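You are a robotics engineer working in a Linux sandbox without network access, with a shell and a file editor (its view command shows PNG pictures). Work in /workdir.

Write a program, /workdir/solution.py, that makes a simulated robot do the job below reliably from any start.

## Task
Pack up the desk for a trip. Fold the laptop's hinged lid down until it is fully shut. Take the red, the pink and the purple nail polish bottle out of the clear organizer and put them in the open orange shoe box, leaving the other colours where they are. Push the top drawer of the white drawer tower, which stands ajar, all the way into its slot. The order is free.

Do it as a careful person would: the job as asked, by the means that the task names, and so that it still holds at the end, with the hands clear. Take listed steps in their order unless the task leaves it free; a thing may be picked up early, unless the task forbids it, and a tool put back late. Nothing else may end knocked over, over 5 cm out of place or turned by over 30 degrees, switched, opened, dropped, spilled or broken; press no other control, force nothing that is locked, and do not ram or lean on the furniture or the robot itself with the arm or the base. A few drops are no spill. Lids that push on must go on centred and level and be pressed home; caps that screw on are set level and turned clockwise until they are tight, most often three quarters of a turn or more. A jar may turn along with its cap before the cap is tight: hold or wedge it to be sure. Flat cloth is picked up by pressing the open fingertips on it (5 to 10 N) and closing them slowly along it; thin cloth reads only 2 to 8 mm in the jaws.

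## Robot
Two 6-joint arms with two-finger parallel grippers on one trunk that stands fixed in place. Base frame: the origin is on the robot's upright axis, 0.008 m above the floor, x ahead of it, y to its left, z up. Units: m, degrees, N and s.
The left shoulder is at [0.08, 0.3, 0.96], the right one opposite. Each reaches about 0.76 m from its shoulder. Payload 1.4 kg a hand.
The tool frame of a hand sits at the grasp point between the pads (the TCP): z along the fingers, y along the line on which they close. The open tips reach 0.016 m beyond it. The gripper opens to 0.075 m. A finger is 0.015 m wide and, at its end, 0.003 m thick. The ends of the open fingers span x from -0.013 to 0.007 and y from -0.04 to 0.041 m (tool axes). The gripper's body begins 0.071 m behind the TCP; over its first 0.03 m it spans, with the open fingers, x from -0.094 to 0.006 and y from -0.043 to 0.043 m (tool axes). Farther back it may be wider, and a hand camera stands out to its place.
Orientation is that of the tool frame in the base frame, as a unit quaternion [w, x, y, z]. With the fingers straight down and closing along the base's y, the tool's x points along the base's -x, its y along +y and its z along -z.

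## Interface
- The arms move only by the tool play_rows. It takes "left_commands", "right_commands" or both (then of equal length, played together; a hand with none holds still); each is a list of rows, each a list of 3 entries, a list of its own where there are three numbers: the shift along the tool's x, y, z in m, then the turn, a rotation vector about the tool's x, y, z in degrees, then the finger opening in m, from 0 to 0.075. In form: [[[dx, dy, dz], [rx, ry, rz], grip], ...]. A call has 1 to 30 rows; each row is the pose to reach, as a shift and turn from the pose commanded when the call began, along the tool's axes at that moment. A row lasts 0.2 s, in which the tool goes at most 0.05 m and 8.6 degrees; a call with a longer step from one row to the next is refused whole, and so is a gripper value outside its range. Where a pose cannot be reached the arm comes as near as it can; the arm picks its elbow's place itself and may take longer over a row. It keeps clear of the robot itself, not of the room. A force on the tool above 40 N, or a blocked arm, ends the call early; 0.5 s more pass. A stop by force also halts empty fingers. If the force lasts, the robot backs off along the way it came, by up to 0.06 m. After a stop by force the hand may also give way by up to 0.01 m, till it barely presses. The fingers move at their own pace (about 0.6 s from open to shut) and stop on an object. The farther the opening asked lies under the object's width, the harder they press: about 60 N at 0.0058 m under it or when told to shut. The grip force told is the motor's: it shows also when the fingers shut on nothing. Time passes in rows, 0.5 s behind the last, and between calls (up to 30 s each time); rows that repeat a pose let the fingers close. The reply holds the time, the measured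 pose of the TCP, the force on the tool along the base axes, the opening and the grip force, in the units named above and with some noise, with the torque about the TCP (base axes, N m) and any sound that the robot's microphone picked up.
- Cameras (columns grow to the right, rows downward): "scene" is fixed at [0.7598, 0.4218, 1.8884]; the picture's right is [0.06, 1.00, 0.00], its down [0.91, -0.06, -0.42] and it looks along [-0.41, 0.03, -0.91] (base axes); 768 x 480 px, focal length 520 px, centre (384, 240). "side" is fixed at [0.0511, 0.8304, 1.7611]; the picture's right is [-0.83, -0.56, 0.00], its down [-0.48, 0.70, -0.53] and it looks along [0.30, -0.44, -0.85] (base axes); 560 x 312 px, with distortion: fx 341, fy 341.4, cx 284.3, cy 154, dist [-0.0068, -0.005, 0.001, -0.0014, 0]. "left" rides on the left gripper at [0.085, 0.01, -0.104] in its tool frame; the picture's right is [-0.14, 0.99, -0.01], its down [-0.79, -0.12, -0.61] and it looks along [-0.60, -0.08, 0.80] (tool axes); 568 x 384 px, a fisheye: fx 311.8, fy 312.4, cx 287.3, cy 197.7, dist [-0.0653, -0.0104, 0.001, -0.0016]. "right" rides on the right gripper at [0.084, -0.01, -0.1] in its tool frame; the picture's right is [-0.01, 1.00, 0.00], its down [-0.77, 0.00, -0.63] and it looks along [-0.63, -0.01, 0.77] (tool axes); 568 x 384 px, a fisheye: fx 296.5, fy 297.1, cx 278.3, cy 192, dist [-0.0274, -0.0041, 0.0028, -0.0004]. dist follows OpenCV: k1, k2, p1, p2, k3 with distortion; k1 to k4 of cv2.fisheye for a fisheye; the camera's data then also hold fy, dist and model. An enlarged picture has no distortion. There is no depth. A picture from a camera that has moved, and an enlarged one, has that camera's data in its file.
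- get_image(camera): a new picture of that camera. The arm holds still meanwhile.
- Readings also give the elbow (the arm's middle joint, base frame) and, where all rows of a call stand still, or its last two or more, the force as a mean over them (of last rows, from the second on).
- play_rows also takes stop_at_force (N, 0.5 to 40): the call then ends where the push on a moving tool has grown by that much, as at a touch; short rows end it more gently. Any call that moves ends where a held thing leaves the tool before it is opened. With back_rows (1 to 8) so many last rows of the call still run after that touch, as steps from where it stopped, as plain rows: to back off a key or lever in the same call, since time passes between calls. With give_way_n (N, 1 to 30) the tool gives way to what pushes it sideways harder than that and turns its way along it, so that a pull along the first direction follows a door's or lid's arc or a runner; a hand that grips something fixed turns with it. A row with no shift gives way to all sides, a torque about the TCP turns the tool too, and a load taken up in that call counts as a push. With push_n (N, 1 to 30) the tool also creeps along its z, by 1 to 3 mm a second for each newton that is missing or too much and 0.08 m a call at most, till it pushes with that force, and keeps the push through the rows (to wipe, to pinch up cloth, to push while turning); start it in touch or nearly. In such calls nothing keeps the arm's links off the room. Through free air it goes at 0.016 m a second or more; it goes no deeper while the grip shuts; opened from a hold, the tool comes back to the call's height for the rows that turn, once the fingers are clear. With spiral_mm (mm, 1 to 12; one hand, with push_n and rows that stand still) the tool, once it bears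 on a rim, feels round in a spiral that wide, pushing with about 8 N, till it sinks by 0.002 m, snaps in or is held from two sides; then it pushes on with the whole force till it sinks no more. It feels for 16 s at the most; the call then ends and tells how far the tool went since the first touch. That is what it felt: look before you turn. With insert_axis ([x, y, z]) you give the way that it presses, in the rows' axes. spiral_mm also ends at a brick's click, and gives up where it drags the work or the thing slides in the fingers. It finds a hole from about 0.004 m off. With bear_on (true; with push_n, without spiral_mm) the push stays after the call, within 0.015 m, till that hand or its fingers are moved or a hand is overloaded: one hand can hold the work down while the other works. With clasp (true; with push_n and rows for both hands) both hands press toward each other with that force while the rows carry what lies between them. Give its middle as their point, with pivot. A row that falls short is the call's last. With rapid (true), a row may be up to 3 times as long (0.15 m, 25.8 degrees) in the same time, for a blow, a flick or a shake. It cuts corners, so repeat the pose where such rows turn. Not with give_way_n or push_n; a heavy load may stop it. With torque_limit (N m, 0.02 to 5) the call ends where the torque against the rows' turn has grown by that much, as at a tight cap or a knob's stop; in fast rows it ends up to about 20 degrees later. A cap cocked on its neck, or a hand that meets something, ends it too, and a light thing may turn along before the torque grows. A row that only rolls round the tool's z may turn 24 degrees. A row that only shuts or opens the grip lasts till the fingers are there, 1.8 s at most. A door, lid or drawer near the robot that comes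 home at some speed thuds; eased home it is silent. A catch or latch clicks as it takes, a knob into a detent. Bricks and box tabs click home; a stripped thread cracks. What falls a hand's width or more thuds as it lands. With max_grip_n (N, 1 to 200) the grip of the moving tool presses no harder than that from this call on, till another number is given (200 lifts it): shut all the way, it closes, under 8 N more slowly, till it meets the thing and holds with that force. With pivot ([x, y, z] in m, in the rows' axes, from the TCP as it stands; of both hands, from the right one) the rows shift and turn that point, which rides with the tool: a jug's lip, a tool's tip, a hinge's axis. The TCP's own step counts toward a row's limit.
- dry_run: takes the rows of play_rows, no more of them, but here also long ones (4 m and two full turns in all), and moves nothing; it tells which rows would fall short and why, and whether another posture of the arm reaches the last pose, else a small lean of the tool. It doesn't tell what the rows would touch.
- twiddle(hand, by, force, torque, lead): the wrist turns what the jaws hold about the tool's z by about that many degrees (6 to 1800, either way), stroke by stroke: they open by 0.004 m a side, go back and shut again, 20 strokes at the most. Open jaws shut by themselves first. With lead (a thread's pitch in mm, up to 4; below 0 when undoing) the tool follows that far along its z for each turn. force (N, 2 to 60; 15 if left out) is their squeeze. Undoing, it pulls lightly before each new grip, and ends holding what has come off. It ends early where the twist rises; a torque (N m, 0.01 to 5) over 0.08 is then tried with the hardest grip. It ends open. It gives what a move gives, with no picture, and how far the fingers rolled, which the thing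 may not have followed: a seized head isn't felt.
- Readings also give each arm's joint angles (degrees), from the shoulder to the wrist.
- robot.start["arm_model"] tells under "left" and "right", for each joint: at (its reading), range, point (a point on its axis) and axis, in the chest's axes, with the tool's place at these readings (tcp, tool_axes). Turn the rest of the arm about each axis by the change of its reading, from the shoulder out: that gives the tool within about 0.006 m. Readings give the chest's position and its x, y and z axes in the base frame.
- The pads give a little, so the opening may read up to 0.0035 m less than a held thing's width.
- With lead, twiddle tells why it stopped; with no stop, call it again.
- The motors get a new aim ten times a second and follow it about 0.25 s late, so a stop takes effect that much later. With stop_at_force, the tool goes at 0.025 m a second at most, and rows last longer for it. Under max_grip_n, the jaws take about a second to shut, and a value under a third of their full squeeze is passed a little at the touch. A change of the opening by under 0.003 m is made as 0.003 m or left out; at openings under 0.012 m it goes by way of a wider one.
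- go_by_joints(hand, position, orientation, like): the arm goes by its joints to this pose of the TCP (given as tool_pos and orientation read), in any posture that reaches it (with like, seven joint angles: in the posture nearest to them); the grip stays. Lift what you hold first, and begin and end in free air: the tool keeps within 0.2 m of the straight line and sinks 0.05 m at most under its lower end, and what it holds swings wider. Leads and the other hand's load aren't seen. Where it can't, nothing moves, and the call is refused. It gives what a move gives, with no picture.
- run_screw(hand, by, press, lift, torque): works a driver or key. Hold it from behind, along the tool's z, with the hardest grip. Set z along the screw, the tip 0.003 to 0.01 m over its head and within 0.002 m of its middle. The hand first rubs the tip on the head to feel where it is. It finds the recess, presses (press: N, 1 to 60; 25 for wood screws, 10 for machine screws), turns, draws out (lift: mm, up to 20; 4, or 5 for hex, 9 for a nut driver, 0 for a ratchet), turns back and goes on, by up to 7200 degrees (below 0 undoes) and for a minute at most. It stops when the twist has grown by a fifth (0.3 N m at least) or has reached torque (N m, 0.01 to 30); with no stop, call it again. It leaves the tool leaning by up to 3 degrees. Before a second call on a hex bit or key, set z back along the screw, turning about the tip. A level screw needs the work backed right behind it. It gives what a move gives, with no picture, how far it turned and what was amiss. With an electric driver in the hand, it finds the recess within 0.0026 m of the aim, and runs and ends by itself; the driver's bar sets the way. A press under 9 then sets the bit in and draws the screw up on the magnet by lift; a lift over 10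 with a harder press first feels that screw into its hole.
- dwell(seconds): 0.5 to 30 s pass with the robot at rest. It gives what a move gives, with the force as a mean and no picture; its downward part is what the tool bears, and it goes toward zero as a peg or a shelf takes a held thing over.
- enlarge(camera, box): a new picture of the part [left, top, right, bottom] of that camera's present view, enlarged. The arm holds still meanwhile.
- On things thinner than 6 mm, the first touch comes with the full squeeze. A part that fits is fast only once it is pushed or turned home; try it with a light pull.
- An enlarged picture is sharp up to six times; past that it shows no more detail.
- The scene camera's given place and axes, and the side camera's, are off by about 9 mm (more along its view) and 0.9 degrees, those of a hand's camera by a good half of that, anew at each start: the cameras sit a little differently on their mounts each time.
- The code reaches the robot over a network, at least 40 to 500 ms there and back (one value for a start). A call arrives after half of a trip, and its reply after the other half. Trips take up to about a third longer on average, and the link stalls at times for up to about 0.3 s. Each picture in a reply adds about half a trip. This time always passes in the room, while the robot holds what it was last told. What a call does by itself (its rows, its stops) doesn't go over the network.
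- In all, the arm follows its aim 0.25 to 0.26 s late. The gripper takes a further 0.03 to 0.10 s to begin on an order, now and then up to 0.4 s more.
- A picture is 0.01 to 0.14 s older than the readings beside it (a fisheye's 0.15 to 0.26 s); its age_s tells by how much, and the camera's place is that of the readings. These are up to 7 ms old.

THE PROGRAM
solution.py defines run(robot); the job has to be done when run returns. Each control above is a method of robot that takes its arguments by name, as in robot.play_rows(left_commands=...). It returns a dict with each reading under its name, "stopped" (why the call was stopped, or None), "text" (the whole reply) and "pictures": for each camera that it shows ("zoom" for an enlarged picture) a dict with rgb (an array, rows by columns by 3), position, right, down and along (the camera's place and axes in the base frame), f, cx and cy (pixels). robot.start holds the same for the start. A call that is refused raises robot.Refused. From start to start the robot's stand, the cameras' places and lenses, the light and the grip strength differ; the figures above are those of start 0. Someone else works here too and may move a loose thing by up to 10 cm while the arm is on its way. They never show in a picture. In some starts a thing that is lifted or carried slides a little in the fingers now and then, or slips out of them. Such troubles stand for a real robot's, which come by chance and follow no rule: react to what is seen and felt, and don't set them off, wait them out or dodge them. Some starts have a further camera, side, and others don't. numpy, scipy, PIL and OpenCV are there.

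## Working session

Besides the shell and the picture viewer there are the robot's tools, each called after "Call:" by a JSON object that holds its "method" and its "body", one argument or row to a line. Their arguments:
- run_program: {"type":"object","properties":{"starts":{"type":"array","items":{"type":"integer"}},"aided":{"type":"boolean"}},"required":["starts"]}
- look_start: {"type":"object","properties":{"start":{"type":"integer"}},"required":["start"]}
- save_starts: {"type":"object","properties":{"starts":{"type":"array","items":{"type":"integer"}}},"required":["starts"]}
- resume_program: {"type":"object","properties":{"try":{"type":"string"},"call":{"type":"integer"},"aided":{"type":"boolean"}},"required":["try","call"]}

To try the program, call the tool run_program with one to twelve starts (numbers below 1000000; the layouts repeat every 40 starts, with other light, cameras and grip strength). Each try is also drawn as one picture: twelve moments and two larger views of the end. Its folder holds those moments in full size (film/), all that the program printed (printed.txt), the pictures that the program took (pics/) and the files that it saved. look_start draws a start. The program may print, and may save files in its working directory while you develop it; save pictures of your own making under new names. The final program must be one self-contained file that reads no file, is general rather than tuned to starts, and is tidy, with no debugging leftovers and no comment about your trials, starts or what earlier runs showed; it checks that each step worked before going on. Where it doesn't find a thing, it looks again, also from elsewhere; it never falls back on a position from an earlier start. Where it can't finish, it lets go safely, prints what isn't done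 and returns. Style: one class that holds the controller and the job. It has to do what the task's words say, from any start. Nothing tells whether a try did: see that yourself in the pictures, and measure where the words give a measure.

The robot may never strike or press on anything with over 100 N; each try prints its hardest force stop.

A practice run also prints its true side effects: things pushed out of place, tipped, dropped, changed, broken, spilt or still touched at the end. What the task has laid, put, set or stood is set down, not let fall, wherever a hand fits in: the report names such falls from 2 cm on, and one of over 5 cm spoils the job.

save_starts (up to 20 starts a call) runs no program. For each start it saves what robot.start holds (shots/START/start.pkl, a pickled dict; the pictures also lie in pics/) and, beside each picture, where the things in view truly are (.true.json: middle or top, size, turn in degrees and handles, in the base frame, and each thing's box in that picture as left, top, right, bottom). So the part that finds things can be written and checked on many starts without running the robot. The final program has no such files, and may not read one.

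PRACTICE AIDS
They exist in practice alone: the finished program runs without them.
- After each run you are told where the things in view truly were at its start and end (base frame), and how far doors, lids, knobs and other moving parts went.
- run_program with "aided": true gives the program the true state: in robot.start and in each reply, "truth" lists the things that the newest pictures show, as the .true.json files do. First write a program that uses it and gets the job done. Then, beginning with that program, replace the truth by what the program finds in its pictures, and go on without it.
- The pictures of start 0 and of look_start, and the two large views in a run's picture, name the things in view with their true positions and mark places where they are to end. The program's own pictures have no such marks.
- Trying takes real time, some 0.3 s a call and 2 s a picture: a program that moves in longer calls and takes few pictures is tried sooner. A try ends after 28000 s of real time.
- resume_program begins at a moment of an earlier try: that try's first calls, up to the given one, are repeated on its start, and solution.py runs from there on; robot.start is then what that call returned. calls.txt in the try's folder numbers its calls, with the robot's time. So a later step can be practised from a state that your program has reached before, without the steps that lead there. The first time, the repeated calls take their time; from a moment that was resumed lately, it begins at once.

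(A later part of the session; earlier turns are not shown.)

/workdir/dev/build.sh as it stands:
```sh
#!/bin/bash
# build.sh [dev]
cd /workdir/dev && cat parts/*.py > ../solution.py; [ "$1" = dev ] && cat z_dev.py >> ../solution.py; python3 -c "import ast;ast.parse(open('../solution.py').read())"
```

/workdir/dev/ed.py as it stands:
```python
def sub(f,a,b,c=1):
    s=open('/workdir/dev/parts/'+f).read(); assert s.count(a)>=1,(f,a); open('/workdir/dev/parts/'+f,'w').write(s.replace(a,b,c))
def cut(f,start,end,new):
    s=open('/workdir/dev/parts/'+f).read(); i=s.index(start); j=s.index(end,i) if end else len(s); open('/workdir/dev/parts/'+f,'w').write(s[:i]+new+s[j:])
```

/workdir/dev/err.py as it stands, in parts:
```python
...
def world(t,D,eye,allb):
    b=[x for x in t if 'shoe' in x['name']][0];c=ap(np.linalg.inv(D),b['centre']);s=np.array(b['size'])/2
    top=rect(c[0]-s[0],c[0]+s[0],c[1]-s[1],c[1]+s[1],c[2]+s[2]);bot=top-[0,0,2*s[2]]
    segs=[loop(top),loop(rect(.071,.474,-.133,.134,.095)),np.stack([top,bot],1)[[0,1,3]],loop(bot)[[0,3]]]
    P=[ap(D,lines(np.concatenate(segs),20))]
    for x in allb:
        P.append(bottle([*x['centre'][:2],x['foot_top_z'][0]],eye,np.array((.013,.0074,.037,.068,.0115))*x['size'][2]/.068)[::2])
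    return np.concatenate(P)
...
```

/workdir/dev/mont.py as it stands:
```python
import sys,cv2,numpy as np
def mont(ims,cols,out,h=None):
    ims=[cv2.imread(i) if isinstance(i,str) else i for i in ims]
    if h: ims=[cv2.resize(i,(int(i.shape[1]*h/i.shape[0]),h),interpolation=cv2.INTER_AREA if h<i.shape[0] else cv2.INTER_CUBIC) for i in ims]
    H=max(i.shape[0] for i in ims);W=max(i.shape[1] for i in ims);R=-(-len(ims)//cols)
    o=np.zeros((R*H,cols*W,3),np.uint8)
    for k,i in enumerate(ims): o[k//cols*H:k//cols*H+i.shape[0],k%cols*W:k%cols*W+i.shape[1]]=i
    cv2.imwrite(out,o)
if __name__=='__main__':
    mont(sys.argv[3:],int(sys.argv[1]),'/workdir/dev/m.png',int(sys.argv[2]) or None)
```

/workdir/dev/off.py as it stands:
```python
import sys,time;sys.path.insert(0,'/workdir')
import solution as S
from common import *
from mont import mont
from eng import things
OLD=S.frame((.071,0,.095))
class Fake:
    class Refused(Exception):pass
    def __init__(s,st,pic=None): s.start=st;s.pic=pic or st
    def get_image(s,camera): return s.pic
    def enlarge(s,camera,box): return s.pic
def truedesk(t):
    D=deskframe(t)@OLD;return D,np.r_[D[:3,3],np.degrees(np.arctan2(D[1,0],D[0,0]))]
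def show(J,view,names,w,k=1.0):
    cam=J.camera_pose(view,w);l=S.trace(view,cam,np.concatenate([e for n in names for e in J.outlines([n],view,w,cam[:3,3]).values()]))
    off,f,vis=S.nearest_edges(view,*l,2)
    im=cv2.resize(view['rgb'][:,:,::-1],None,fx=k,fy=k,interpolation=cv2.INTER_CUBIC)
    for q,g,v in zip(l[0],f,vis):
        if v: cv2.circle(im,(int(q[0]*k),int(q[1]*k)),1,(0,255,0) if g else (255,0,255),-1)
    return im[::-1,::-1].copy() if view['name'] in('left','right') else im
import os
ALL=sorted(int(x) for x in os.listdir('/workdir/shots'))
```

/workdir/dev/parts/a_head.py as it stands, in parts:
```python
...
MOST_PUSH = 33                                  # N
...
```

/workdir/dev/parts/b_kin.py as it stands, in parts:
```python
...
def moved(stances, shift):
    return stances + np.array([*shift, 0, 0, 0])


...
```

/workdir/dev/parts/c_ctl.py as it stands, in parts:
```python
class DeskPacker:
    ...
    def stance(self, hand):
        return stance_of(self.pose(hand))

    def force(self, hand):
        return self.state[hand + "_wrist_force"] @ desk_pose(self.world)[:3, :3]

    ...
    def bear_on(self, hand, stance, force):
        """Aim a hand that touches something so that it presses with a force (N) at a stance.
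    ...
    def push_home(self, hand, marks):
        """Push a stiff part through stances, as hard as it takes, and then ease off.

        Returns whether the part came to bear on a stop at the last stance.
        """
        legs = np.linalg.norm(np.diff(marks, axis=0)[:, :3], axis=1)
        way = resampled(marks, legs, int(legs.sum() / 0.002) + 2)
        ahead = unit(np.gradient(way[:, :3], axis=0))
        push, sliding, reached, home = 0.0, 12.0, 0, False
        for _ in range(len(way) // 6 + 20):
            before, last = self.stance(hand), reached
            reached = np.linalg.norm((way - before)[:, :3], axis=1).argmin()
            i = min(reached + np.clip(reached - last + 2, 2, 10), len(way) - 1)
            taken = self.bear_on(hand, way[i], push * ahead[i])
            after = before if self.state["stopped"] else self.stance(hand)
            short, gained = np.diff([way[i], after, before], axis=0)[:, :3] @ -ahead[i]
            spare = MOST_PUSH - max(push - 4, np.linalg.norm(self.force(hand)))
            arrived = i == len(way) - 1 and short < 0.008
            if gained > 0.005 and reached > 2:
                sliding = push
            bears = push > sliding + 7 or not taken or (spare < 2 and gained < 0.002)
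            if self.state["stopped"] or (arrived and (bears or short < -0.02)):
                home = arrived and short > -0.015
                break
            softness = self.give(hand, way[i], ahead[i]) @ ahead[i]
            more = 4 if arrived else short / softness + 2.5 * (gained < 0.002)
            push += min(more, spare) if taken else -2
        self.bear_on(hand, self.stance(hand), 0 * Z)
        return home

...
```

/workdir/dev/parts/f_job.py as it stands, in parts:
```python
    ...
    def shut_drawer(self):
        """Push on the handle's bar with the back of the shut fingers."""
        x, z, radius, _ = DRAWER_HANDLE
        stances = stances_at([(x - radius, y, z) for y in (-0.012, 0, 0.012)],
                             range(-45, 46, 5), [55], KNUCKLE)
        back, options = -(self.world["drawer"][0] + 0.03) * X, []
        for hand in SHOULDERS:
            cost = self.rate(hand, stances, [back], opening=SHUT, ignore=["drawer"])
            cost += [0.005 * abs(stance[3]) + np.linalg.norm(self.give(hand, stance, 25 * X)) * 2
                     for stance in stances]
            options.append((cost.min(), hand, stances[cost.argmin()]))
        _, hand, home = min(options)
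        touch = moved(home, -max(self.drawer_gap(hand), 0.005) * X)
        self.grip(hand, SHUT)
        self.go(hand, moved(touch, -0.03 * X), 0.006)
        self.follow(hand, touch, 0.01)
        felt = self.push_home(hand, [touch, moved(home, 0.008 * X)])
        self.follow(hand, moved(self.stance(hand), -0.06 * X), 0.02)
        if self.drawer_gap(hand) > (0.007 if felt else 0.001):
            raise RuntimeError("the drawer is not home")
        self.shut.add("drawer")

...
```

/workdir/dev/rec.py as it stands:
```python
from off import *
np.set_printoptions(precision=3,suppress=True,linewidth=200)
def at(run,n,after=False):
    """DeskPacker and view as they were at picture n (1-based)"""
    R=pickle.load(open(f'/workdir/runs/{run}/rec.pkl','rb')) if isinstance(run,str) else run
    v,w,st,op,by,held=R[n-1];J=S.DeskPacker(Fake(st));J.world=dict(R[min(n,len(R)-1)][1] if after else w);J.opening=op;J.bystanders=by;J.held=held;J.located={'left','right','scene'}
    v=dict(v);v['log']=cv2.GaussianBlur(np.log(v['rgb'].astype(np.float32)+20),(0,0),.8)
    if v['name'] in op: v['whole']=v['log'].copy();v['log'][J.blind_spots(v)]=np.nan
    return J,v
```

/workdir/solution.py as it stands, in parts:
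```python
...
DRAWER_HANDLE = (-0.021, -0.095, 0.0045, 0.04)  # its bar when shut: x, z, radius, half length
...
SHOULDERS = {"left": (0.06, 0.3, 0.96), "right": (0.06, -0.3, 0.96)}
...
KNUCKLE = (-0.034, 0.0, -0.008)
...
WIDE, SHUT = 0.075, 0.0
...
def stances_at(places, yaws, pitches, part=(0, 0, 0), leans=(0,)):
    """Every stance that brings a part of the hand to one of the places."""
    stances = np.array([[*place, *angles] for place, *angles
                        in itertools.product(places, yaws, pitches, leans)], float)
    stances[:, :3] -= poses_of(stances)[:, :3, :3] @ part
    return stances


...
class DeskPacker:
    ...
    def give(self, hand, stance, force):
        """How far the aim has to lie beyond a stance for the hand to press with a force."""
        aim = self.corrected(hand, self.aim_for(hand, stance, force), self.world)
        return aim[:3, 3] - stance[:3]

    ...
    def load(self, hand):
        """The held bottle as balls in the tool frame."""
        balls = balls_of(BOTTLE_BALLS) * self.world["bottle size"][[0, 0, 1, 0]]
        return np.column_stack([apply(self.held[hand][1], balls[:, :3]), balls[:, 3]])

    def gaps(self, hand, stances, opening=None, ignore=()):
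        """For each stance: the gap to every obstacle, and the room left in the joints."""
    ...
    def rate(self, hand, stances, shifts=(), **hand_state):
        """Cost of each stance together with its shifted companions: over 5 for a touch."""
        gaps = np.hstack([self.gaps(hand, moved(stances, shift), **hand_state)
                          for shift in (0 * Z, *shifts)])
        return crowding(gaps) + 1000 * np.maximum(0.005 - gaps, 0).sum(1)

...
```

```bash
cd /workdir; for f in runs/018_*/log.txt; do grep "< push_home" $f | awk '{printf "%s ",$5}'; dev/lg $f | grep "adopt drawer" | tail -1 | awk '{printf "%s; ",$NF}'; done; echo; for s in 27 29 36; do dev/sm 018_start$s "> push_home" 24 2 | awk '{print} /< push_home/{exit}' | sed -E 's/ g .0//; s/\] \[[^]]*\] F/] F/' | awk '{printf "%s %s | ",$4,$8}'; echo; done
```

```text
True False [-.002]; True True [-]; True True [-.002]; True True [-.002]; True False [-.002]; True True [-.002]; True True [-.001]; True True [-.002]; True True [-.001]; True True [-.002]; True True [-.002]; True True [-]; 
left  | [-.101 [-10 | [-.092 [-11 | [-.086 [-10 | [-.085 [-10 | [-.076 [-11 | [-.058 [-10 | [-.046 [-20 | [-.044 [-26 | [-.043 [-28 | [-.043 [-30 | [-.041 [-35 | [-.042 [-30 | [-.041 [-34 | [-.042 [-33 | [-.042 [-33 | [-.042 [-33 | [-.042 [-33 | [-.042 [-32 | [-.041 [-34 | [-.042 [-32 | [-.041 [-33 | [-.041 [-34 | [-.042 [-31 | 
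right  | [-.089 [-1 | [-.086 [-3 | [-.086 [-2 | [-.085 [-4 | [-.084 [-8 | [-.079 [-14 | [-.074 [-12 | [-.066 [-11 | [-.055 [-11 | [-.04 [-12 | [-.032 [-15 | [-.031 [-17 | [-.03 [-22 | [-.036 [-2 | right  | 
left  | [-.091 [-4 | [-.089 [-8 | [-.088 [-9 | [-.083 [-12 | [-.073 [-12 | [-.06 [-11 | [-.041 [-12 | [-.035 [-15 | [-.034 [-19 | [-.032 [-23 | [-.039 [-1 | left  | 
```

```bash
cd /workdir/dev && python3 - <<'E'
from ed import *
cut('c_ctl.py','        push, sliding, reached, home','            softness =','''        push, sliding, reached, stuck, home = 0.0, 12.0, 0, 0, False
        for _ in range(len(way) // 6 + 25):
            before, last = self.stance(hand), reached
            reached = np.linalg.norm((way - before)[:, :3], axis=1).argmin()
            stride = np.clip(min(reached - last + 2, (len(way) - reached) // 2), 2, 10)
            i = min(reached + stride, len(way) - 1)
            taken = self.bear_on(hand, way[i], push * ahead[i])
            after = before if self.state["stopped"] else self.stance(hand)
            short, gained = np.diff([way[i], after, before], axis=0)[:, :3] @ -ahead[i]
            spare = MOST_PUSH - max(push - 4, np.linalg.norm(self.force(hand)))
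            arrived = short + 0.002 * (len(way) - 1 - i) < 0.008
            stuck = stuck + 1 if spare < 2 and gained < 0.002 else 0
            if gained > 0.005 and reached > 2:
                sliding = push
            bears = (push > sliding + 7 and gained < 0.002) or stuck or not taken
            if self.state["stopped"] or stuck > 3 or (arrived and (bears or short < -0.02)):
                home = arrived and short > -0.015
                break
''')
sub('f_job.py','moved(home, 0.008 * X)','moved(home, 0.006 * X)')
E
./build.sh dev
```

```text
(no output)
```

Call:
{"method": "run_program", "body": {
  "starts": [28,51,60,61,105,109,112,144]
}}

```text
start 28: the program ran to its end; ended at 295 s after 165 calls; force stops 0; side effects: none; picture: runs/019_start28/film.png
truly, at the start (base frame, m): laptop lid middle [0.309, 0.729, 0.894], turned to 83.7 degrees (shut 0.0, open 125.0); nail polish bottle middle [0.571, 0.342, 0.796], turned -96.0 degrees; shoe box middle [0.478, 0.49, 0.826], turned 44.0 degrees; nail polish bottle middle [0.6, 0.315, 0.796], turned -177.0 degrees; nail polish bottle middle [0.629, 0.291, 0.796], turned -137.0 degrees; top drawer tower drawer middle [0.582, 0.223, 0.646], slid to 0.05 (shut 0.0, open 0.274); laptop middle [0.237, 0.66, 0.775], turned -46.0 degrees; rent card middle [-0.051, 0.974, 0.768], turned 42.0 degrees
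truly, at the end (base frame, m): laptop lid middle [0.237, 0.66, 0.787], turned to -0.0 degrees (shut 0.0, open 125.0); nail polish bottle middle [0.431, 0.388, 0.806], turned -108.0 degrees; shoe box middle [0.478, 0.49, 0.826], turned 44.0 degrees; nail polish bottle middle [0.456, 0.413, 0.806], turned 175.0 degrees; nail polish bottle middle [0.401, 0.47, 0.806], turned -108.0 degrees; top drawer tower drawer middle [0.618, 0.258, 0.646], slid to -0.0 (shut 0.0, open 0.274); nail polish bottle middle [0.651, 0.257, 0.796], turned -49.0 degrees
truly, parts that move: laptop lid turns from 0 (shut) to 125 (open) degrees: 83.7 at the start, -0 to 83.7 on the way, -0 at the end; top drawer tower drawer slides from 0 (shut) to 274 (open) mm: 50 at the start, -0 to 50 on the way, -0 at the end; second drawer tower drawer slides from 0 (shut) to 274 (open) mm: 0 at the start, 0 to 0 on the way, 0 at the end; desk lamp switch slides from 0 (shut) to 2 (open) mm: -0 at the start, -0 to -0 on the way, -0 at the end
Could not put the red bottle in the box this time: stopped in row 9 (left hand): the held thing left the tool; the commanded pose is now the measured one
t 294.1 386 pics 33

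start 51: the program ran to its end; ended at 377 s after 207 calls; force stops 0; side effects: none; picture: runs/019_start51/film.png
truly, at the start (base frame, m): laptop lid middle [0.717, 0.438, 0.89], turned to 79.0 degrees (shut 0.0, open 125.0); nail polish bottle middle [0.681, -0.025, 0.794], turned 69.0 degrees; shoe box middle [0.713, 0.146, 0.818], turned 6.0 degrees; nail polish bottle middle [0.698, -0.068, 0.794], turned -138.0 degrees; nail polish bottle middle [0.69, -0.107, 0.794], turned 134.0 degrees; top drawer tower drawer middle [0.632, -0.128, 0.643], slid to 0.05 (shut 0.0, open 0.274); thread spool middle [0.556, -0.202, 0.627], turned -76.0 degrees; thread spool middle [0.551, -0.158, 0.627], turned -97.0 degrees; nail polish bottle middle [0.698, -0.196, 0.794], turned -87.0 degrees; thread spool middle [0.601, -0.198, 0.627], turned -92.0 degrees; nail polish bottle middle [0.695, -0.155, 0.794], turned -87.0 degrees; thread spool middle [0.542, -0.113, 0.627], turned -98.0 degrees; thread spool middle [0.596, -0.151, 0.627], turned -75.0 degrees; nail polish bottle middle [0.746, -0.194, 0.794], turned -87.0 degrees; laptop middle [0.627, 0.429, 0.772], turned -84.0 degrees; thread spool middle [0.596, -0.104, 0.627], turned -86.0 degrees
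truly, at the end (base frame, m): laptop lid middle [0.627, 0.429, 0.784], turned to -0.0 degrees (shut 0.0, open 125.0); nail polish bottle middle [0.678, 0.102, 0.803], turned 76.0 degrees; shoe box middle [0.713, 0.146, 0.818], turned 6.0 degrees; nail polish bottle middle [0.661, 0.182, 0.803], turned -107.0 degrees; nail polish bottle middle [0.648, 0.138, 0.803], turned 142.0 degrees; top drawer tower drawer middle [0.682, -0.123, 0.643], slid to -0.0 (shut 0.0, open 0.274)
truly, parts that move: laptop lid turns from 0 (shut) to 125 (open) degrees: 79 at the start, -0 to 79 on the way, -0 at the end; top drawer tower drawer slides from 0 (shut) to 274 (open) mm: 50 at the start, -0 to 50 on the way, -0 at the end; desk lamp switch slides from 0 (shut) to 2 (open) mm: -0 at the start, -0 to -0 on the way, -0 at the end; second drawer tower drawer slides from 0 (shut) to 274 (open) mm: 0 at the start, 0 to 0 on the way, 0 at the end
t 376.2 466 pics 37

start 60: the program ran to its end; ended at 357 s after 213 calls; force stops 0; side effects: none; picture: runs/019_start60/film.png
truly, at the start (base frame, m): laptop lid middle [0.719, 0.371, 0.88], turned to 83.1 degrees (shut 0.0, open 125.0); nail polish bottle middle [0.608, -0.074, 0.782], turned -22.0 degrees; shoe box middle [0.652, 0.086, 0.811], turned -5.0 degrees; nail polish bottle middle [0.604, -0.117, 0.782], turned -157.0 degrees; nail polish bottle middle [0.603, -0.158, 0.782], turned 158.0 degrees; top drawer tower drawer middle [0.519, -0.168, 0.632], slid to 0.05 (shut 0.0, open 0.274); nail polish bottle middle [0.593, -0.237, 0.782], turned -97.0 degrees; nail polish bottle middle [0.598, -0.199, 0.782], turned -97.0 degrees; laptop middle [0.621, 0.38, 0.761], turned -95.0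 degrees; nail polish bottle middle [0.637, -0.244, 0.782], turned -97.0 degrees; thread spool middle [0.43, -0.226, 0.617], turned -88.0 degrees; nail polish bottle middle [0.642, -0.205, 0.782], turned -97.0 degrees; thread spool middle [0.475, -0.23, 0.617], turned -103.0 degrees; thread spool middle [0.434, -0.182, 0.617], turned -108.0 degrees; thread spool middle [0.48, -0.184, 0.617], turned -86.0 degrees; nail polish bottle middle [0.647, -0.167, 0.782], turned -97.0 degrees
truly, at the end (base frame, m): laptop lid middle [0.621, 0.38, 0.773], turned to -0.0 degrees (shut 0.0, open 125.0); nail polish bottle middle [0.608, 0.131, 0.792], turned -8.0 degrees; shoe box middle [0.652, 0.086, 0.811], turned -5.0 degrees; nail polish bottle middle [0.59, 0.051, 0.792], turned -174.0 degrees; nail polish bottle middle [0.562, 0.095, 0.792], turned 166.0 degrees; top drawer tower drawer middle [0.569, -0.172, 0.632], slid to -0.0 (shut 0.0, open 0.274)
truly, parts that move: laptop lid turns from 0 (shut) to 125 (open) degrees: 83.1 at the start, -0 to 83.1 on the way, -0 at the end; top drawer tower drawer slides from 0 (shut) to 274 (open) mm: 50 at the start, -0 to 50 on the way, -0 at the end; desk lamp switch slides from 0 (shut) to 2 (open) mm: -0 at the start, -0 to -0 on the way, -0 at the end; second drawer tower drawer slides from 0 (shut) to 274 (open) mm: 0 at the start, 0 to 0 on the way, 0 at the end
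Could not shut the drawer this time: there is no clear way for the left hand
Could not put the purple bottle in the box this time: the purple bottle is not where it was expected
t 356.6 466 pics 42

start 61: the program ran to its end; ended at 235 s after 145 calls; force stops 0; side effects: none; picture: runs/019_start61/film.png
truly, at the start (base frame, m): laptop lid middle [0.305, 0.71, 0.884], turned to 68.1 degrees (shut 0.0, open 125.0); nail polish bottle middle [0.607, 0.318, 0.792], turned 29.0 degrees; shoe box middle [0.5, 0.495, 0.824], turned 45.0 degrees; nail polish bottle middle [0.641, 0.299, 0.792], turned -169.0 degrees; nail polish bottle middle [0.67, 0.277, 0.792], turned -7.0 degrees; top drawer tower drawer middle [0.609, 0.23, 0.642], slid to 0.05 (shut 0.0, open 0.274); laptop middle [0.255, 0.66, 0.771], turned -45.0 degrees; rent card middle [-0.038, 0.969, 0.764], turned 43.0 degrees
truly, at the end (base frame, m): laptop lid middle [0.255, 0.66, 0.783], turned to -0.0 degrees (shut 0.0, open 125.0); nail polish bottle middle [0.477, 0.414, 0.802], turned 13.0 degrees; shoe box middle [0.5, 0.495, 0.824], turned 45.0 degrees; nail polish bottle middle [0.424, 0.475, 0.802], turned -122.0 degrees; nail polish bottle middle [0.43, 0.424, 0.802], turned 45.0 degrees; top drawer tower drawer middle [0.645, 0.265, 0.642], slid to -0.0 (shut 0.0, open 0.274)
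truly, parts that move: laptop lid turns from 0 (shut) to 125 (open) degrees: 68.1 at the start, -0 to 68.1 on the way, -0 at the end; top drawer tower drawer slides from 0 (shut) to 274 (open) mm: 50 at the start, -0 to 50 on the way, -0 at the end; laptop power button slides from 0 (shut) to 2 (open) mm: -0 at the start, -0 to -0 on the way, -0 at the end; second drawer tower drawer slides from 0 (shut) to 274 (open) mm: 0 at the start, 0 to 0 on the way, 0 at the end; desk lamp switch slides from 0 (shut) to 2 (open) mm: -0 at the start, -0 to -0 on the way, -0 at the end
t 234.5 305 pics 30

start 105: the program ran to its end; ended at 314 s after 160 calls; force stops 0; side effects: none; picture: runs/019_start105/film.png
truly, at the start (base frame, m): laptop lid middle [0.746, 0.494, 0.876], turned to 65.8 degrees (shut 0.0, open 125.0); nail polish bottle middle [0.674, 0.046, 0.785], turned 141.0 degrees; shoe box middle [0.709, 0.206, 0.815], turned -6.0 degrees; nail polish bottle middle [0.664, 0.003, 0.785], turned -106.0 degrees; nail polish bottle middle [0.651, -0.032, 0.785], turned -4.0 degrees; top drawer tower drawer middle [0.575, -0.046, 0.636], slid to 0.05 (shut 0.0, open 0.274); nail polish bottle middle [0.632, -0.106, 0.785], turned -107.0 degrees; thread spool middle [0.485, -0.104, 0.621], turned -88.0 degrees; nail polish bottle middle [0.678, -0.121, 0.785], turned -107.0 degrees; thread spool middle [0.531, -0.109, 0.621], turned -103.0 degrees; nail polish bottle middle [0.642, -0.071, 0.785], turned -107.0 degrees; thread spool middle [0.489, -0.06, 0.621], turned -108.0 degrees; nail polish bottle middle [0.688, -0.084, 0.785], turned -107.0 degrees; thread spool middle [0.535, -0.062, 0.621], turned -87.0 degrees; thread spool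 middle [0.49, -0.013, 0.621], turned -109.0 degrees; thread spool middle [0.588, -0.066, 0.621], turned -84.0 degrees
truly, at the end (base frame, m): laptop lid middle [0.68, 0.501, 0.777], turned to -0.0 degrees (shut 0.0, open 125.0); nail polish bottle middle [0.67, 0.254, 0.795], turned 156.0 degrees; shoe box middle [0.709, 0.206, 0.815], turned -6.0 degrees; nail polish bottle middle [0.649, 0.169, 0.795], turned -99.0 degrees; nail polish bottle middle [0.635, 0.213, 0.795], turned 19.0 degrees; top drawer tower drawer middle [0.624, -0.051, 0.636], slid to -0.0 (shut 0.0, open 0.274)
truly, parts that move: laptop lid turns from 0 (shut) to 125 (open) degrees: 65.8 at the start, -0 to 65.8 on the way, -0 at the end; top drawer tower drawer slides from 0 (shut) to 274 (open) mm: 50 at the start, -0 to 50 on the way, -0 at the end; laptop power button slides from 0 (shut) to 2 (open) mm: -0 at the start, -0 to -0 on the way, -0 at the end; second drawer tower drawer slides from 0 (shut) to 274 (open) mm: 0 at the start, 0 to 0 on the way, 0 at the end
t 312.4 379 pics 27

start 109: the program ran to its end; ended at 382 s after 227 calls; force stops 0; side effects: none; picture: runs/019_start109/film.png
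truly, at the start (base frame, m): laptop lid middle [0.69, 0.385, 0.876], turned to 74.8 degrees (shut 0.0, open 125.0); nail polish bottle middle [0.65, -0.087, 0.779], turned -155.0 degrees; shoe box middle [0.683, 0.094, 0.806], turned 4.0 degrees; nail polish bottle middle [0.657, -0.13, 0.779], turned 124.0 degrees; nail polish bottle middle [0.663, -0.167, 0.779], turned -4.0 degrees; top drawer tower drawer middle [0.592, -0.178, 0.631], slid to 0.05 (shut 0.0, open 0.274); thread spool middle [0.514, -0.249, 0.614], turned -78.0 degrees; nail polish bottle middle [0.674, -0.241, 0.779], turned -81.0 degrees; thread spool middle [0.511, -0.205, 0.614], turned -99.0 degrees; nail polish bottle middle [0.668, -0.205, 0.779], turned -81.0 degrees; thread spool middle [0.559, -0.246, 0.614], turned -94.0 degrees; thread spool middle [0.503, -0.159, 0.614], turned -100.0 degrees; thread spool middle [0.556, -0.2, 0.614], turned -77.0 degrees; nail polish bottle middle [0.715, -0.236, 0.779], turned -81.0 degrees; thread spool middle [0.504, -0.112, 0.614], turned -79.0 degrees; thread spool middle [0.557, -0.152, 0.614], turned -88.0 degrees
truly, at the end (base frame, m): laptop lid middle [0.607, 0.38, 0.772], turned to -0.0 degrees (shut 0.0, open 125.0); nail polish bottle middle [0.644, 0.055, 0.789], turned -156.0 degrees; shoe box middle [0.683, 0.094, 0.806], turned 4.0 degrees; nail polish bottle middle [0.647, 0.135, 0.789], turned 145.0 degrees; nail polish bottle middle [0.604, 0.088, 0.789], turned 3.0 degrees; top drawer tower drawer middle [0.642, -0.174, 0.631], slid to -0.0 (shut 0.0, open 0.274)
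truly, parts that move: laptop lid turns from 0 (shut) to 125 (open) degrees: 74.8 at the start, -0 to 74.8 on the way, -0 at the end; top drawer tower drawer slides from 0 (shut) to 274 (open) mm: 50 at the start, -0 to 50 on the way, -0 at the end; desk lamp switch slides from 0 (shut) to 2 (open) mm: -0 at the start, -0 to -0 on the way, -0 at the end; laptop power button slides from 0 (shut) to 2 (open) mm: -0 at the start, -0 to -0 on the way, -0 at the end; second drawer tower drawer slides from 0 (shut) to 274 (open) mm: 0 at the start, 0 to 0 on the way, 0 at the end
t 381.4 512 pics 42

start 112: the program ran to its end; ended at 239 s after 143 calls; force stops 0; side effects: none; picture: runs/019_start112/film.png
truly, at the start (base frame, m): laptop lid middle [0.299, 0.765, 0.892], turned to 74.8 degrees (shut 0.0, open 125.0); nail polish bottle middle [0.598, 0.398, 0.799], turned -74.0 degrees; shoe box middle [0.496, 0.55, 0.824], turned 47.0 degrees; nail polish bottle middle [0.628, 0.368, 0.799], turned 77.0 degrees; nail polish bottle middle [0.653, 0.34, 0.799], turned -126.0 degrees; top drawer tower drawer middle [0.617, 0.291, 0.647], slid to 0.05 (shut 0.0, open 0.274); thread spool middle [0.509, 0.278, 0.63], turned -36.0 degrees; nail polish bottle middle [0.636, 0.43, 0.799], turned -49.0 degrees; nail polish bottle middle [0.679, 0.31, 0.799], turned -49.0 degrees; thread spool middle [0.54, 0.243, 0.63], turned -56.0 degrees; nail polish bottle middle [0.663, 0.399, 0.799], turned -49.0 degrees; nail polish bottle middle [0.69, 0.369, 0.799], turned -49.0 degrees; nail polish bottle middle [0.703, 0.283, 0.799], turned -49.0 degrees; thread spool middle [0.577, 0.215, 0.63], turned -55.0 degrees; nail polish bottle middle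 [0.714, 0.341, 0.799], turned -49.0 degrees; make-up organizer middle [0.702, 0.374, 0.781], turned -49.0 degrees
truly, at the end (base frame, m): laptop lid middle [0.243, 0.704, 0.788], turned to -0.0 degrees (shut 0.0, open 125.0); nail polish bottle middle [0.492, 0.482, 0.81], turned -75.0 degrees; shoe box middle [0.496, 0.55, 0.824], turned 47.0 degrees; nail polish bottle middle [0.443, 0.554, 0.81], turned 93.0 degrees; nail polish bottle middle [0.441, 0.487, 0.81], turned -113.0 degrees; top drawer tower drawer middle [0.651, 0.328, 0.647], slid to -0.0 (shut 0.0, open 0.274); left wardrobe door middle [-0.037, -0.73, 1.148], turned to 0.0 degrees (shut 0.0, open 108.0)
truly, parts that move: laptop lid turns from 0 (shut) to 125 (open) degrees: 74.8 at the start, -0 to 74.8 on the way, -0 at the end; top drawer tower drawer slides from 0 (shut) to 274 (open) mm: 50 at the start, -0 to 50 on the way, -0 at the end; left wardrobe door turns from 0 (shut) to 108 (open) degrees: 0 at the start, 0 to 0 on the way, 0 at the end; second drawer tower drawer slides from 0 (shut) to 274 (open) mm: 0 at the start, 0 to 0 on the way, 0 at the end; desk lamp switch slides from 0 (shut) to 2 (open) mm: -0 at the start, -0 to -0 on the way, -0 at the end
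t 239.0 320 pics 28

start 144: the program ran to its end; ended at 250 s after 144 calls; force stops 0; side effects: none; picture: runs/019_start144/film.png
truly, at the start (base frame, m): laptop lid middle [0.631, 0.605, 0.879], turned to 65.8 degrees (shut 0.0, open 125.0); nail polish bottle middle [0.596, 0.137, 0.787], turned 90.0 degrees; shoe box middle [0.635, 0.314, 0.821], turned 2.0 degrees; nail polish bottle middle [0.6, 0.093, 0.787], turned -8.0 degrees; nail polish bottle middle [0.611, 0.05, 0.787], turned 69.0 degrees; top drawer tower drawer middle [0.538, 0.045, 0.639], slid to 0.05 (shut 0.0, open 0.274); nail polish bottle middle [0.619, -0.031, 0.787], turned -84.0 degrees; laptop middle [0.565, 0.602, 0.768], turned -88.0 degrees; nail polish bottle middle [0.615, 0.008, 0.787], turned -84.0 degrees; thread spool middle [0.504, -0.023, 0.623], turned -95.0 degrees; nail polish bottle middle [0.666, -0.028, 0.787], turned -84.0 degrees; thread spool middle [0.456, 0.02, 0.623], turned -100.0 degrees; nail polish bottle middle [0.662, 0.013, 0.787], turned -84.0 degrees; thread spool middle [0.502, 0.024, 0.623], turned -79.0 degrees
truly, at the end (base frame, m): laptop lid middle [0.565, 0.602, 0.78], turned to -0.0 degrees (shut 0.0, open 125.0); nail polish bottle middle [0.566, 0.27, 0.798], turned 83.0 degrees; shoe box middle [0.635, 0.314, 0.821], turned 2.0 degrees; nail polish bottle middle [0.565, 0.351, 0.798], turned -8.0 degrees; nail polish bottle middle [0.538, 0.309, 0.798], turned 76.0 degrees; top drawer tower drawer middle [0.588, 0.047, 0.639], slid to -0.0 (shut 0.0, open 0.274); nail polish bottle middle [0.649, 0.139, 0.787], turned -84.0 degrees; nail polish bottle middle [0.615, 0.008, 0.787], turned -84.0 degrees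; nail polish bottle middle [0.654, 0.095, 0.787], turned -84.0 degrees
truly, parts that move: laptop lid turns from 0 (shut) to 125 (open) degrees: 65.8 at the start, -0 to 65.8 on the way, -0 at the end; top drawer tower drawer slides from 0 (shut) to 274 (open) mm: 50 at the start, -0 to 50 on the way, -0 at the end; desk lamp switch slides from 0 (shut) to 2 (open) mm: -0 at the start, -0 to -0 on the way, -0 at the end; second drawer tower drawer slides from 0 (shut) to 274 (open) mm: 0 at the start, 0 to 0 on the way, 0 at the end; third drawer tower drawer slides from 0 (shut) to 274 (open) mm: 0 at the start, 0 to 0 on the way, 0 at the end
t 249.3 331 pics 27
```

```bash
cd /workdir; dev/lg runs/019_start28/log.txt | grep -B3 -A16 "left the tool" | grep -vE "fit|adopt" | cut -c1-110 | head -18; echo; dev/lg runs/019_start60/log.txt | grep -B6 -A3 "no clear way" | cut -c1-130|head -12; echo;  dev/lg runs/019_start60/log.txt | grep -E -B1 "purple" | grep -E "purple|pic" | sed -E 's/([0-9]\.?[0-9]{2})[0-9]{6,}/\1/' | cut -c1-120 | head -24
```

```text
 141.0 l 2 [.171 .094 .071] [ 34 ] F [ -1 1] g .0235 
 142.3 l 3 [.173 .092 .066] [- 35 -] F [- 1 2] g .0235 
 143.8 l 2 [.173 .092 .065] [- 35 -] F [-3 3 1] g .0139 
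 146.6 l 9 [.174 .094 .132] [- 33 1] F [  -1] g .0 stopped in row 9 (left hand): the held thing left the tool;
 146.6 !! take_bottle RuntimeError(stopped in row 9 (left hand): the held thing left the tool; the commanded p
 146.6 > withdraw
 146.6 route left [-.152 .17 .273 -77.189 24.106 .045] n 26 gap .05 at 0 obst 38 of 39 .3s
 151.0 l 17 [-.149 .168 .277] [-77 25 ] F [1 -2 2] g .0 
 151.0 > survey
 151.0 pic 12 scene 
 151.0 pic 13 scene [163, 0, 505, 340]
 151.0 < find_bottle red ((.8116258068781964), ([.174, .094, .004,  ,  , ])) .2s
 151.0 < find_bottle pink ((.8185351995299105), ([.178, .052, .004,  ,  , ])) .2s
 151.0 < find_bottle purple ((.8227280621190891), ([.183, .015, .004,  ,  , ])) .2s
 151.0 < plan_transfer pink (left, ([.175, .052, .063,  , 34 , ]), None) .9s
 151.0 route left [.083 .078 .16 -15 10 ] n 19 gap .03 at 18 obst 37 of 41 .2s
 157.0 l 13 [.074 .08 .159] [-16 10 ] F [-6 5 -2] g .0 
 158.7 l 2 [.075 .081 .159] [-16 10 ] F [-4 5 -1] g .0751 

 68.4 pic 6 left 
 68.4 fit {fingers: .77} left mount:[.002  .005 -.043 .027 -.103]
 68.4 adopt fingers False [.773] 
 68.4 fit {box: .92, furniture: 1.0} left:[-.014   2.194 -1.867 -2.49] box:[.211 .263 .2 1.007] S[1 1]
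 68.4 adopt drawer True [.977 .977 .364 .25] [.048]
 72.0 l 2 [-.133 .025 .108] [-15 10 -1] F [ 1 -] g .0 
 72.0 !! shut_drawer RuntimeError(there is no clear way for the left hand)
 72.0 > withdraw
 72.0 route left [-.163 .31 .282 -23.522 26.833 -3.061] n 24 gap .031 at 0 obst 37 of 41 .9s
 77.7 l 16 [-.16 .307 .283] [-23 27 -3] F [2 -2 2] g .0 

 6.8 < find_bottle purple ((.691), ([.186, .017, .004,  ,  , ])) .7s
 77.7 < find_bottle purple ((.679), ([.186, .017, .004,  ,  , ])) .6s
 215.3 < plan_transfer purple (right, ([.182, .018, .064, -7.5 , 34 , ]), [([.04, .09, ])]) .9s
 225.3 < find_bottle purple ((.895), ([.181, .017, .004,  ,  , ])) .2s
 225.3 < plan_transfer purple (right, ([.177, .017, .065,  , 30 , ]), [([.04, .09, ])]) 1.1s
 225.3 > take_bottle right purple
 232.8 pic 27 right 
 232.8 fit {box: .97, cap: .78, furniture: .77, purple: .86} right:[-.014 .008 .007 1.587 -2.196 -.86] box:[.21 .265 .03
 236.7 pic 28 right 
 236.7 fit {box: .87, cap: .89, furniture: .58, purple: .86} right:[-.014 .007 .007 1.402 -2.351 -.919] box:[.21 .265 .0
 246.2 adopt purple True [.889 .806 .583] [.182 .015 .074 -.078 -.26 ]
 249.9 adopt purple True [.833 .833 .5] [.044 .084 .048 -.221 -2.843 ]
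 258.0 < plan_transfer purple (left, ([.036, .091, .06 , -7.5 , 30 , ]), None) 1.0s
 267.4 < find_bottle purple ((.898), ([.04 , .091,  ,  ,  , ])) .2s
 267.4 < plan_transfer purple (left, ([.037, .092, .061, -7.5 , 30 , ]), None) .9s
 267.4 > take_bottle left purple
 274.4 pic 32 left 
 274.4 fit {box: .99, cap: 1.0, furniture: .9, purple: .81} left:[-.017 -.001 .007 1.889 -1.797 -2.598] box:[.211 .264 .
 279.4 pic 33 left 
 279.4 fit {box: .85, cap: 1.0, furniture: .85, purple: .78} left:[-.018 -.001 .007 1.672 -1.688 -2.693] box:[.211 .264 
 288.2 adopt purple True [.875 .576 .389] [.042 .09 .071 .511 -1.62 ]
 294.0 adopt purple True [.875 .543 .361] [.102 .266 .165 -.33 -4.196 ]
 306.7 < find_bottle purple (.0, None) .1s
 310.5 < find_bottle purple ((.810), ([.12 , .265, .014,  ,  , ])) .2s
```

```bash
cd /workdir; dev/sm 019_start60 "294.0 adopt purple" 30 | grep -vE "fit" | cut -c1-110; dev/lg runs/019_start60/log.txt | grep -A14 "> shut_drawer" | grep -E "route|> " | cut -c1-110; n=$(grep -B3 "306.7 < find" runs/019_start60/log.txt | grep -o "pic [0-9]*" | tail -1 | cut -c5-); python3 dev/mont.py 2 360 runs/019_start60/v0{35,37}.jpg
```

```text
 294.0 adopt purple True [.875 .543 .361] [.102 .266 .165 -.33 -4.196 ]
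 294.0 < landing left [.111 .264 .07  30 .188] .2s
 294.0 route left [.111 .264 .085  30 .188] gap .018 at 9 obst 7
 297.5 l 9 [.112 .262 .087] [ 30 1] F [6 -2 1] g .0154 
 298.5 l 2 [.112 .264 .084] [- 30 ] F [-3 1 1] g .0154 
 299.9 l 4 [.111 .263 .071] [ 30 ] F [  3] g .0154 
 301.0 l 2 [.112 .264 .071] [ 30 ] F [-1 - 1] g .0352 
 303.4 l 9 [.092 .267 .142] [- 29 1] F [-  -2] g .0352 
 303.4 route left [.083 .263 .272  35 ] gap .023 at 8 obst 37
 305.6 l 7 [.081 .262 .274] [- 35 -] F [10 -4 4] g .0352 
 306.7 l 2 [.081 .262 .274] [ 35 -] F [4 -1 1] g .0749 
 306.7 pic 36 left 
 306.7 < find_bottle purple (.0, None) .1s
 306.7 > withdraw
 306.7 route left [-.165 .311 .292 -22.846 27.043 -2.426] gap .034 at 0 obst 35
 310.5 l 12 [-.159 .311 .296] [-22 29 -2] F [2 - 2] g .0749 
 310.5 > survey
 310.5 pic 37 scene 
 310.5 adopt box True [.715] [.211 .263 .171 1.012]
 310.5 pic 38 scene [335, 196, 588, 475]
 310.5 adopt organizer True [1] [.239 .009 -1.441 .161 .222]
 310.5 < find_bottle purple ((.8102265201095857), ([.12 , .265, .014,  ,  , ])) .2s
 310.5 > shut_drawer
 310.5 route right [-.099  .116  10 ] gap .041 at 25 obst 0
 315.8 r 17 [-.098 .001 .122] [ 10 ] F [1  2] g .0352 
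 316.9 r 2 [-.098 .001 .122] [ 10 ] F [ -1 2] g .0749 
 316.9 pic 39 right 
 316.9 adopt fingers True [.932] 
 59.6 > shut_drawer
 59.6 route left [-.136 .026 .116 -15 10 ] n 39 gap .022 at 38 obst 37 of 41 .4s
 72.0 > withdraw
 72.0 route left [-.163 .31 .282 -23.522 26.833 -3.061] n 24 gap .031 at 0 obst 37 of 41 .9s
 77.7 > survey
 310.5 > shut_drawer
 310.5 route right [-.099  .116  10 ] n 26 gap .041 at 25 obst 0 of 41 .3s
 320.7 route right [-.114 -.005 -.127 -35 55 ] n 31 gap -.019 at 30 obst 0 of 41 .4s
 327.4 > push_home right
```

View /workdir/dev/m.png

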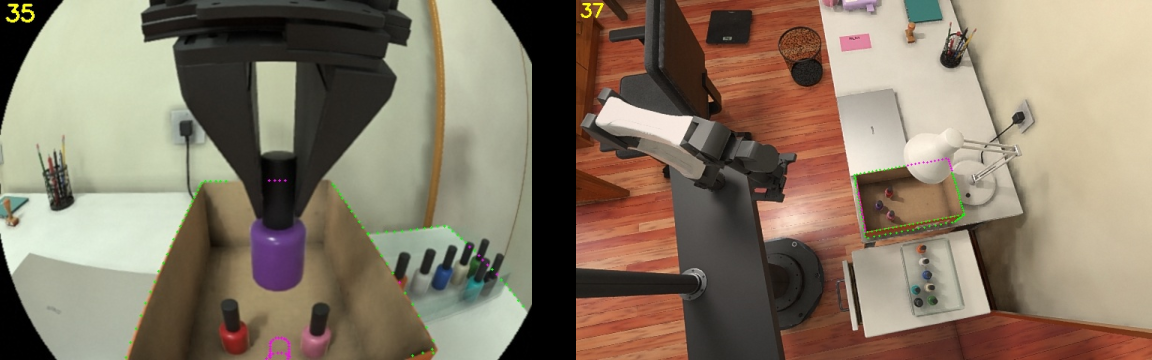

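```bash
cd /workdir/dev; cat > t10.py <<'E'
from rec import *
from solution import *
J,v=at('019_start60',6,True)
x, z, radius, _ = DRAWER_HANDLE
print(J.world['desk'])
for p in (55,47,40,33):
  stances = stances_at([(x - radius, y, z) for y in (-0.012, 0, 0.012)], range(-45, 46, 5), [p], KNUCKLE)
  back = -(J.world["drawer"][0] + 0.03) * X
  for hand in SHOULDERS:
    cost = J.rate(hand, stances, [back], opening=SHUT, ignore=["drawer"])
    g=np.array([np.linalg.norm(J.give(hand, s, 25 * X)) for s in stances]);c=cost+.005*abs(stances[:,3])+2*g;i=c.argmin()
    G=J.gaps(hand,moved(stances[i],back),0);print(p,hand,stances[i],cost[i].round(2),g[i].round(3),G.min().round(3),G.argmin(),G.shape, G[0,-4:])
E
python3 t10.py; python3 - <<'E'
import sys;sys.path.insert(0,'/workdir/dev')
import glob,pickle,numpy as np
d={}
for f in sorted(glob.glob('/workdir/runs/01[1-9]_*/rec.pkl')):
    n=int(f.split('start')[1].split('/')[0]);d[n%40]=pickle.load(open(f,'rb'))[-1][1]['desk']
print(*[f'{k}:{v[0]:.2f},{v[1]:.2f},{v[3]:.0f}' for k,v in sorted(d.items(),key=lambda i:i[1][3])])
E
```

```text
[ 0.405 -0.152  0.748 -5.197]
55 left [ -0.035   0.021  -0.127 -45.     55.      0.   ] 63.84 0.19 -0.041 0 (1, 35) [0.166 0.287 0.071 0.085]
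55 right [ -0.038   0.016  -0.127 -20.     55.      0.   ] 55.82 0.133 -0.036 0 (1, 35) [0.248 0.158 0.13  0.009]
47 left [ -0.038   0.024  -0.125 -45.     47.      0.   ] 51.59 0.198 -0.031 0 (1, 35) [0.156 0.302 0.1   0.084]
47 right [ -0.039  -0.001  -0.125 -40.     47.      0.   ] 39.19 0.164 -0.013 34 (1, 35) [ 0.219  0.177  0.167 -0.013]
40 left [ -0.044   0.022  -0.123 -30.     40.      0.   ] 38.42 0.191 -0.023 0 (1, 35) [0.129 0.327 0.141 0.068]
40 right [ -0.044   0.022  -0.123 -30.     40.      0.   ] 31.27 0.174 -0.015 0 (1, 35) [0.235 0.179 0.163 0.002]
33 left [ -0.047   0.022  -0.12  -25.     33.      0.   ] 28.8 0.195 -0.009 0 (1, 35) [0.107 0.346 0.171 0.062]
33 right [ -0.046   0.024  -0.12  -30.     33.      0.   ] 23.63 0.191 -0.003 0 (1, 35) [0.241 0.18  0.161 0.006]
25:0.47,-0.04,-6 20:0.41,-0.15,-5 12:0.45,-0.19,-5 13:0.45,-0.21,-3 6:0.46,-0.19,1 24:0.44,0.02,2 29:0.50,-0.18,3 9:0.51,-0.19,3 18:0.46,-0.04,4 19:0.48,-0.16,5 11:0.53,-0.15,6 16:0.50,0.09,40 10:0.52,0.19,40 1:0.56,0.15,40 35:0.58,0.18,40 39:0.57,0.15,41 23:0.50,0.15,41 17:0.57,0.15,41 37:0.53,0.22,42 33:0.54,0.23,43 26:0.54,0.19,43 34:0.48,0.22,44 28:0.49,0.17,44 22:0.54,0.15,44 38:0.50,0.23,44 21:0.52,0.16,44 14:0.52,0.17,46 36:0.55,0.21,47 30:0.52,0.21,47 32:0.54,0.23,48 3:0.46,0.19,48 15:0.49,0.26,49 27:0.48,0.24,50 8:0.48,0.21,50 4:0.53,0.24,52
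```

```bash
cd /workdir; ls runs/019_start60/film; dev/sm 019_start60 "320.7 route" 22 | cut -c1-90
```

```text
00_0s.png
01_24s.png
02_41s.png
03_67s.png
04_93s.png
05_114s.png
06_145s.png
07_174s.png
08_219s.png
09_278s.png
10_311s.png
11_357s.png
 320.7 route right [-.114 -.005 -.127 -35 55 ] gap -.019 at 30 obst 0
 326.1 r 22 [-.113 -.003 -.127] [-35 54 ] F [ -1 3] g .0 
 327.4 r 4 [-.087 -.005 -.128] [-35 55 ] F [-1 1 3] g .0 
 327.4 > push_home right
 328.4 r 2 [-.086 -.006 -.127] [-34 55 -] F [-4 2 3] g .0 
 329.6 r 3 [-.086 -.006 -.127] [-35 55 -] F [-5 1 1] g .0 
 330.8 r 3 [-.085 -.005 -.127] [-35 55 ] F [-9 - 2] g .0 
 332.0 r 3 [-.08 -.005 -.127] [-35 55 1] F [-10 -2 1] g .0 
 332.9 r 2 [-.072 -.004 -.127] [-36 56 1] F [-10  -1] g .0 
 334.1 r 3 [-.057 -.005 -.127] [-35 56 1] F [-12 -2 2] g .0 
 335.3 r 3 [-.044 -.005 -.127] [-35 56 1] F [-11 -1 ] g .0 
 336.3 r 2 [-.037 -.004 -.127] [-35 56 2] F [-11 -1 -] g .0 
 337.6 r 4 [-.032 -.004 -.126] [-36 56 2] F [-14 -1 -] g .0 
 339.0 r 4 [-.031 -.004 -.125] [-35 56 2] F [-20  ] g .0 
 340.4 r 4 [-.03 -.005 -.125] [-35 56 2] F [-25 -1 -1] g .0 
 343.6 r 13 [-.035 -.005 -.127] [-35 56 2] F [-1 - 2] g .0 
 343.6 < push_home right True 26.3s
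 345.1 r 5 [-.093 -.01 -.13] [-35 56 1] F [1  -3] g .0 
 345.1 route right [-.099  .116  10 ] gap .002 at 0 obst 6
 350.3 r 21 [-.103 .003 .121] [- 11 ] F [-3 -1 -] g .0 
 351.7 r 2 [-.103 .003 .12] [ 11 ] F [-2 -1 ] g .0749 
 351.7 pic 40 right 
```

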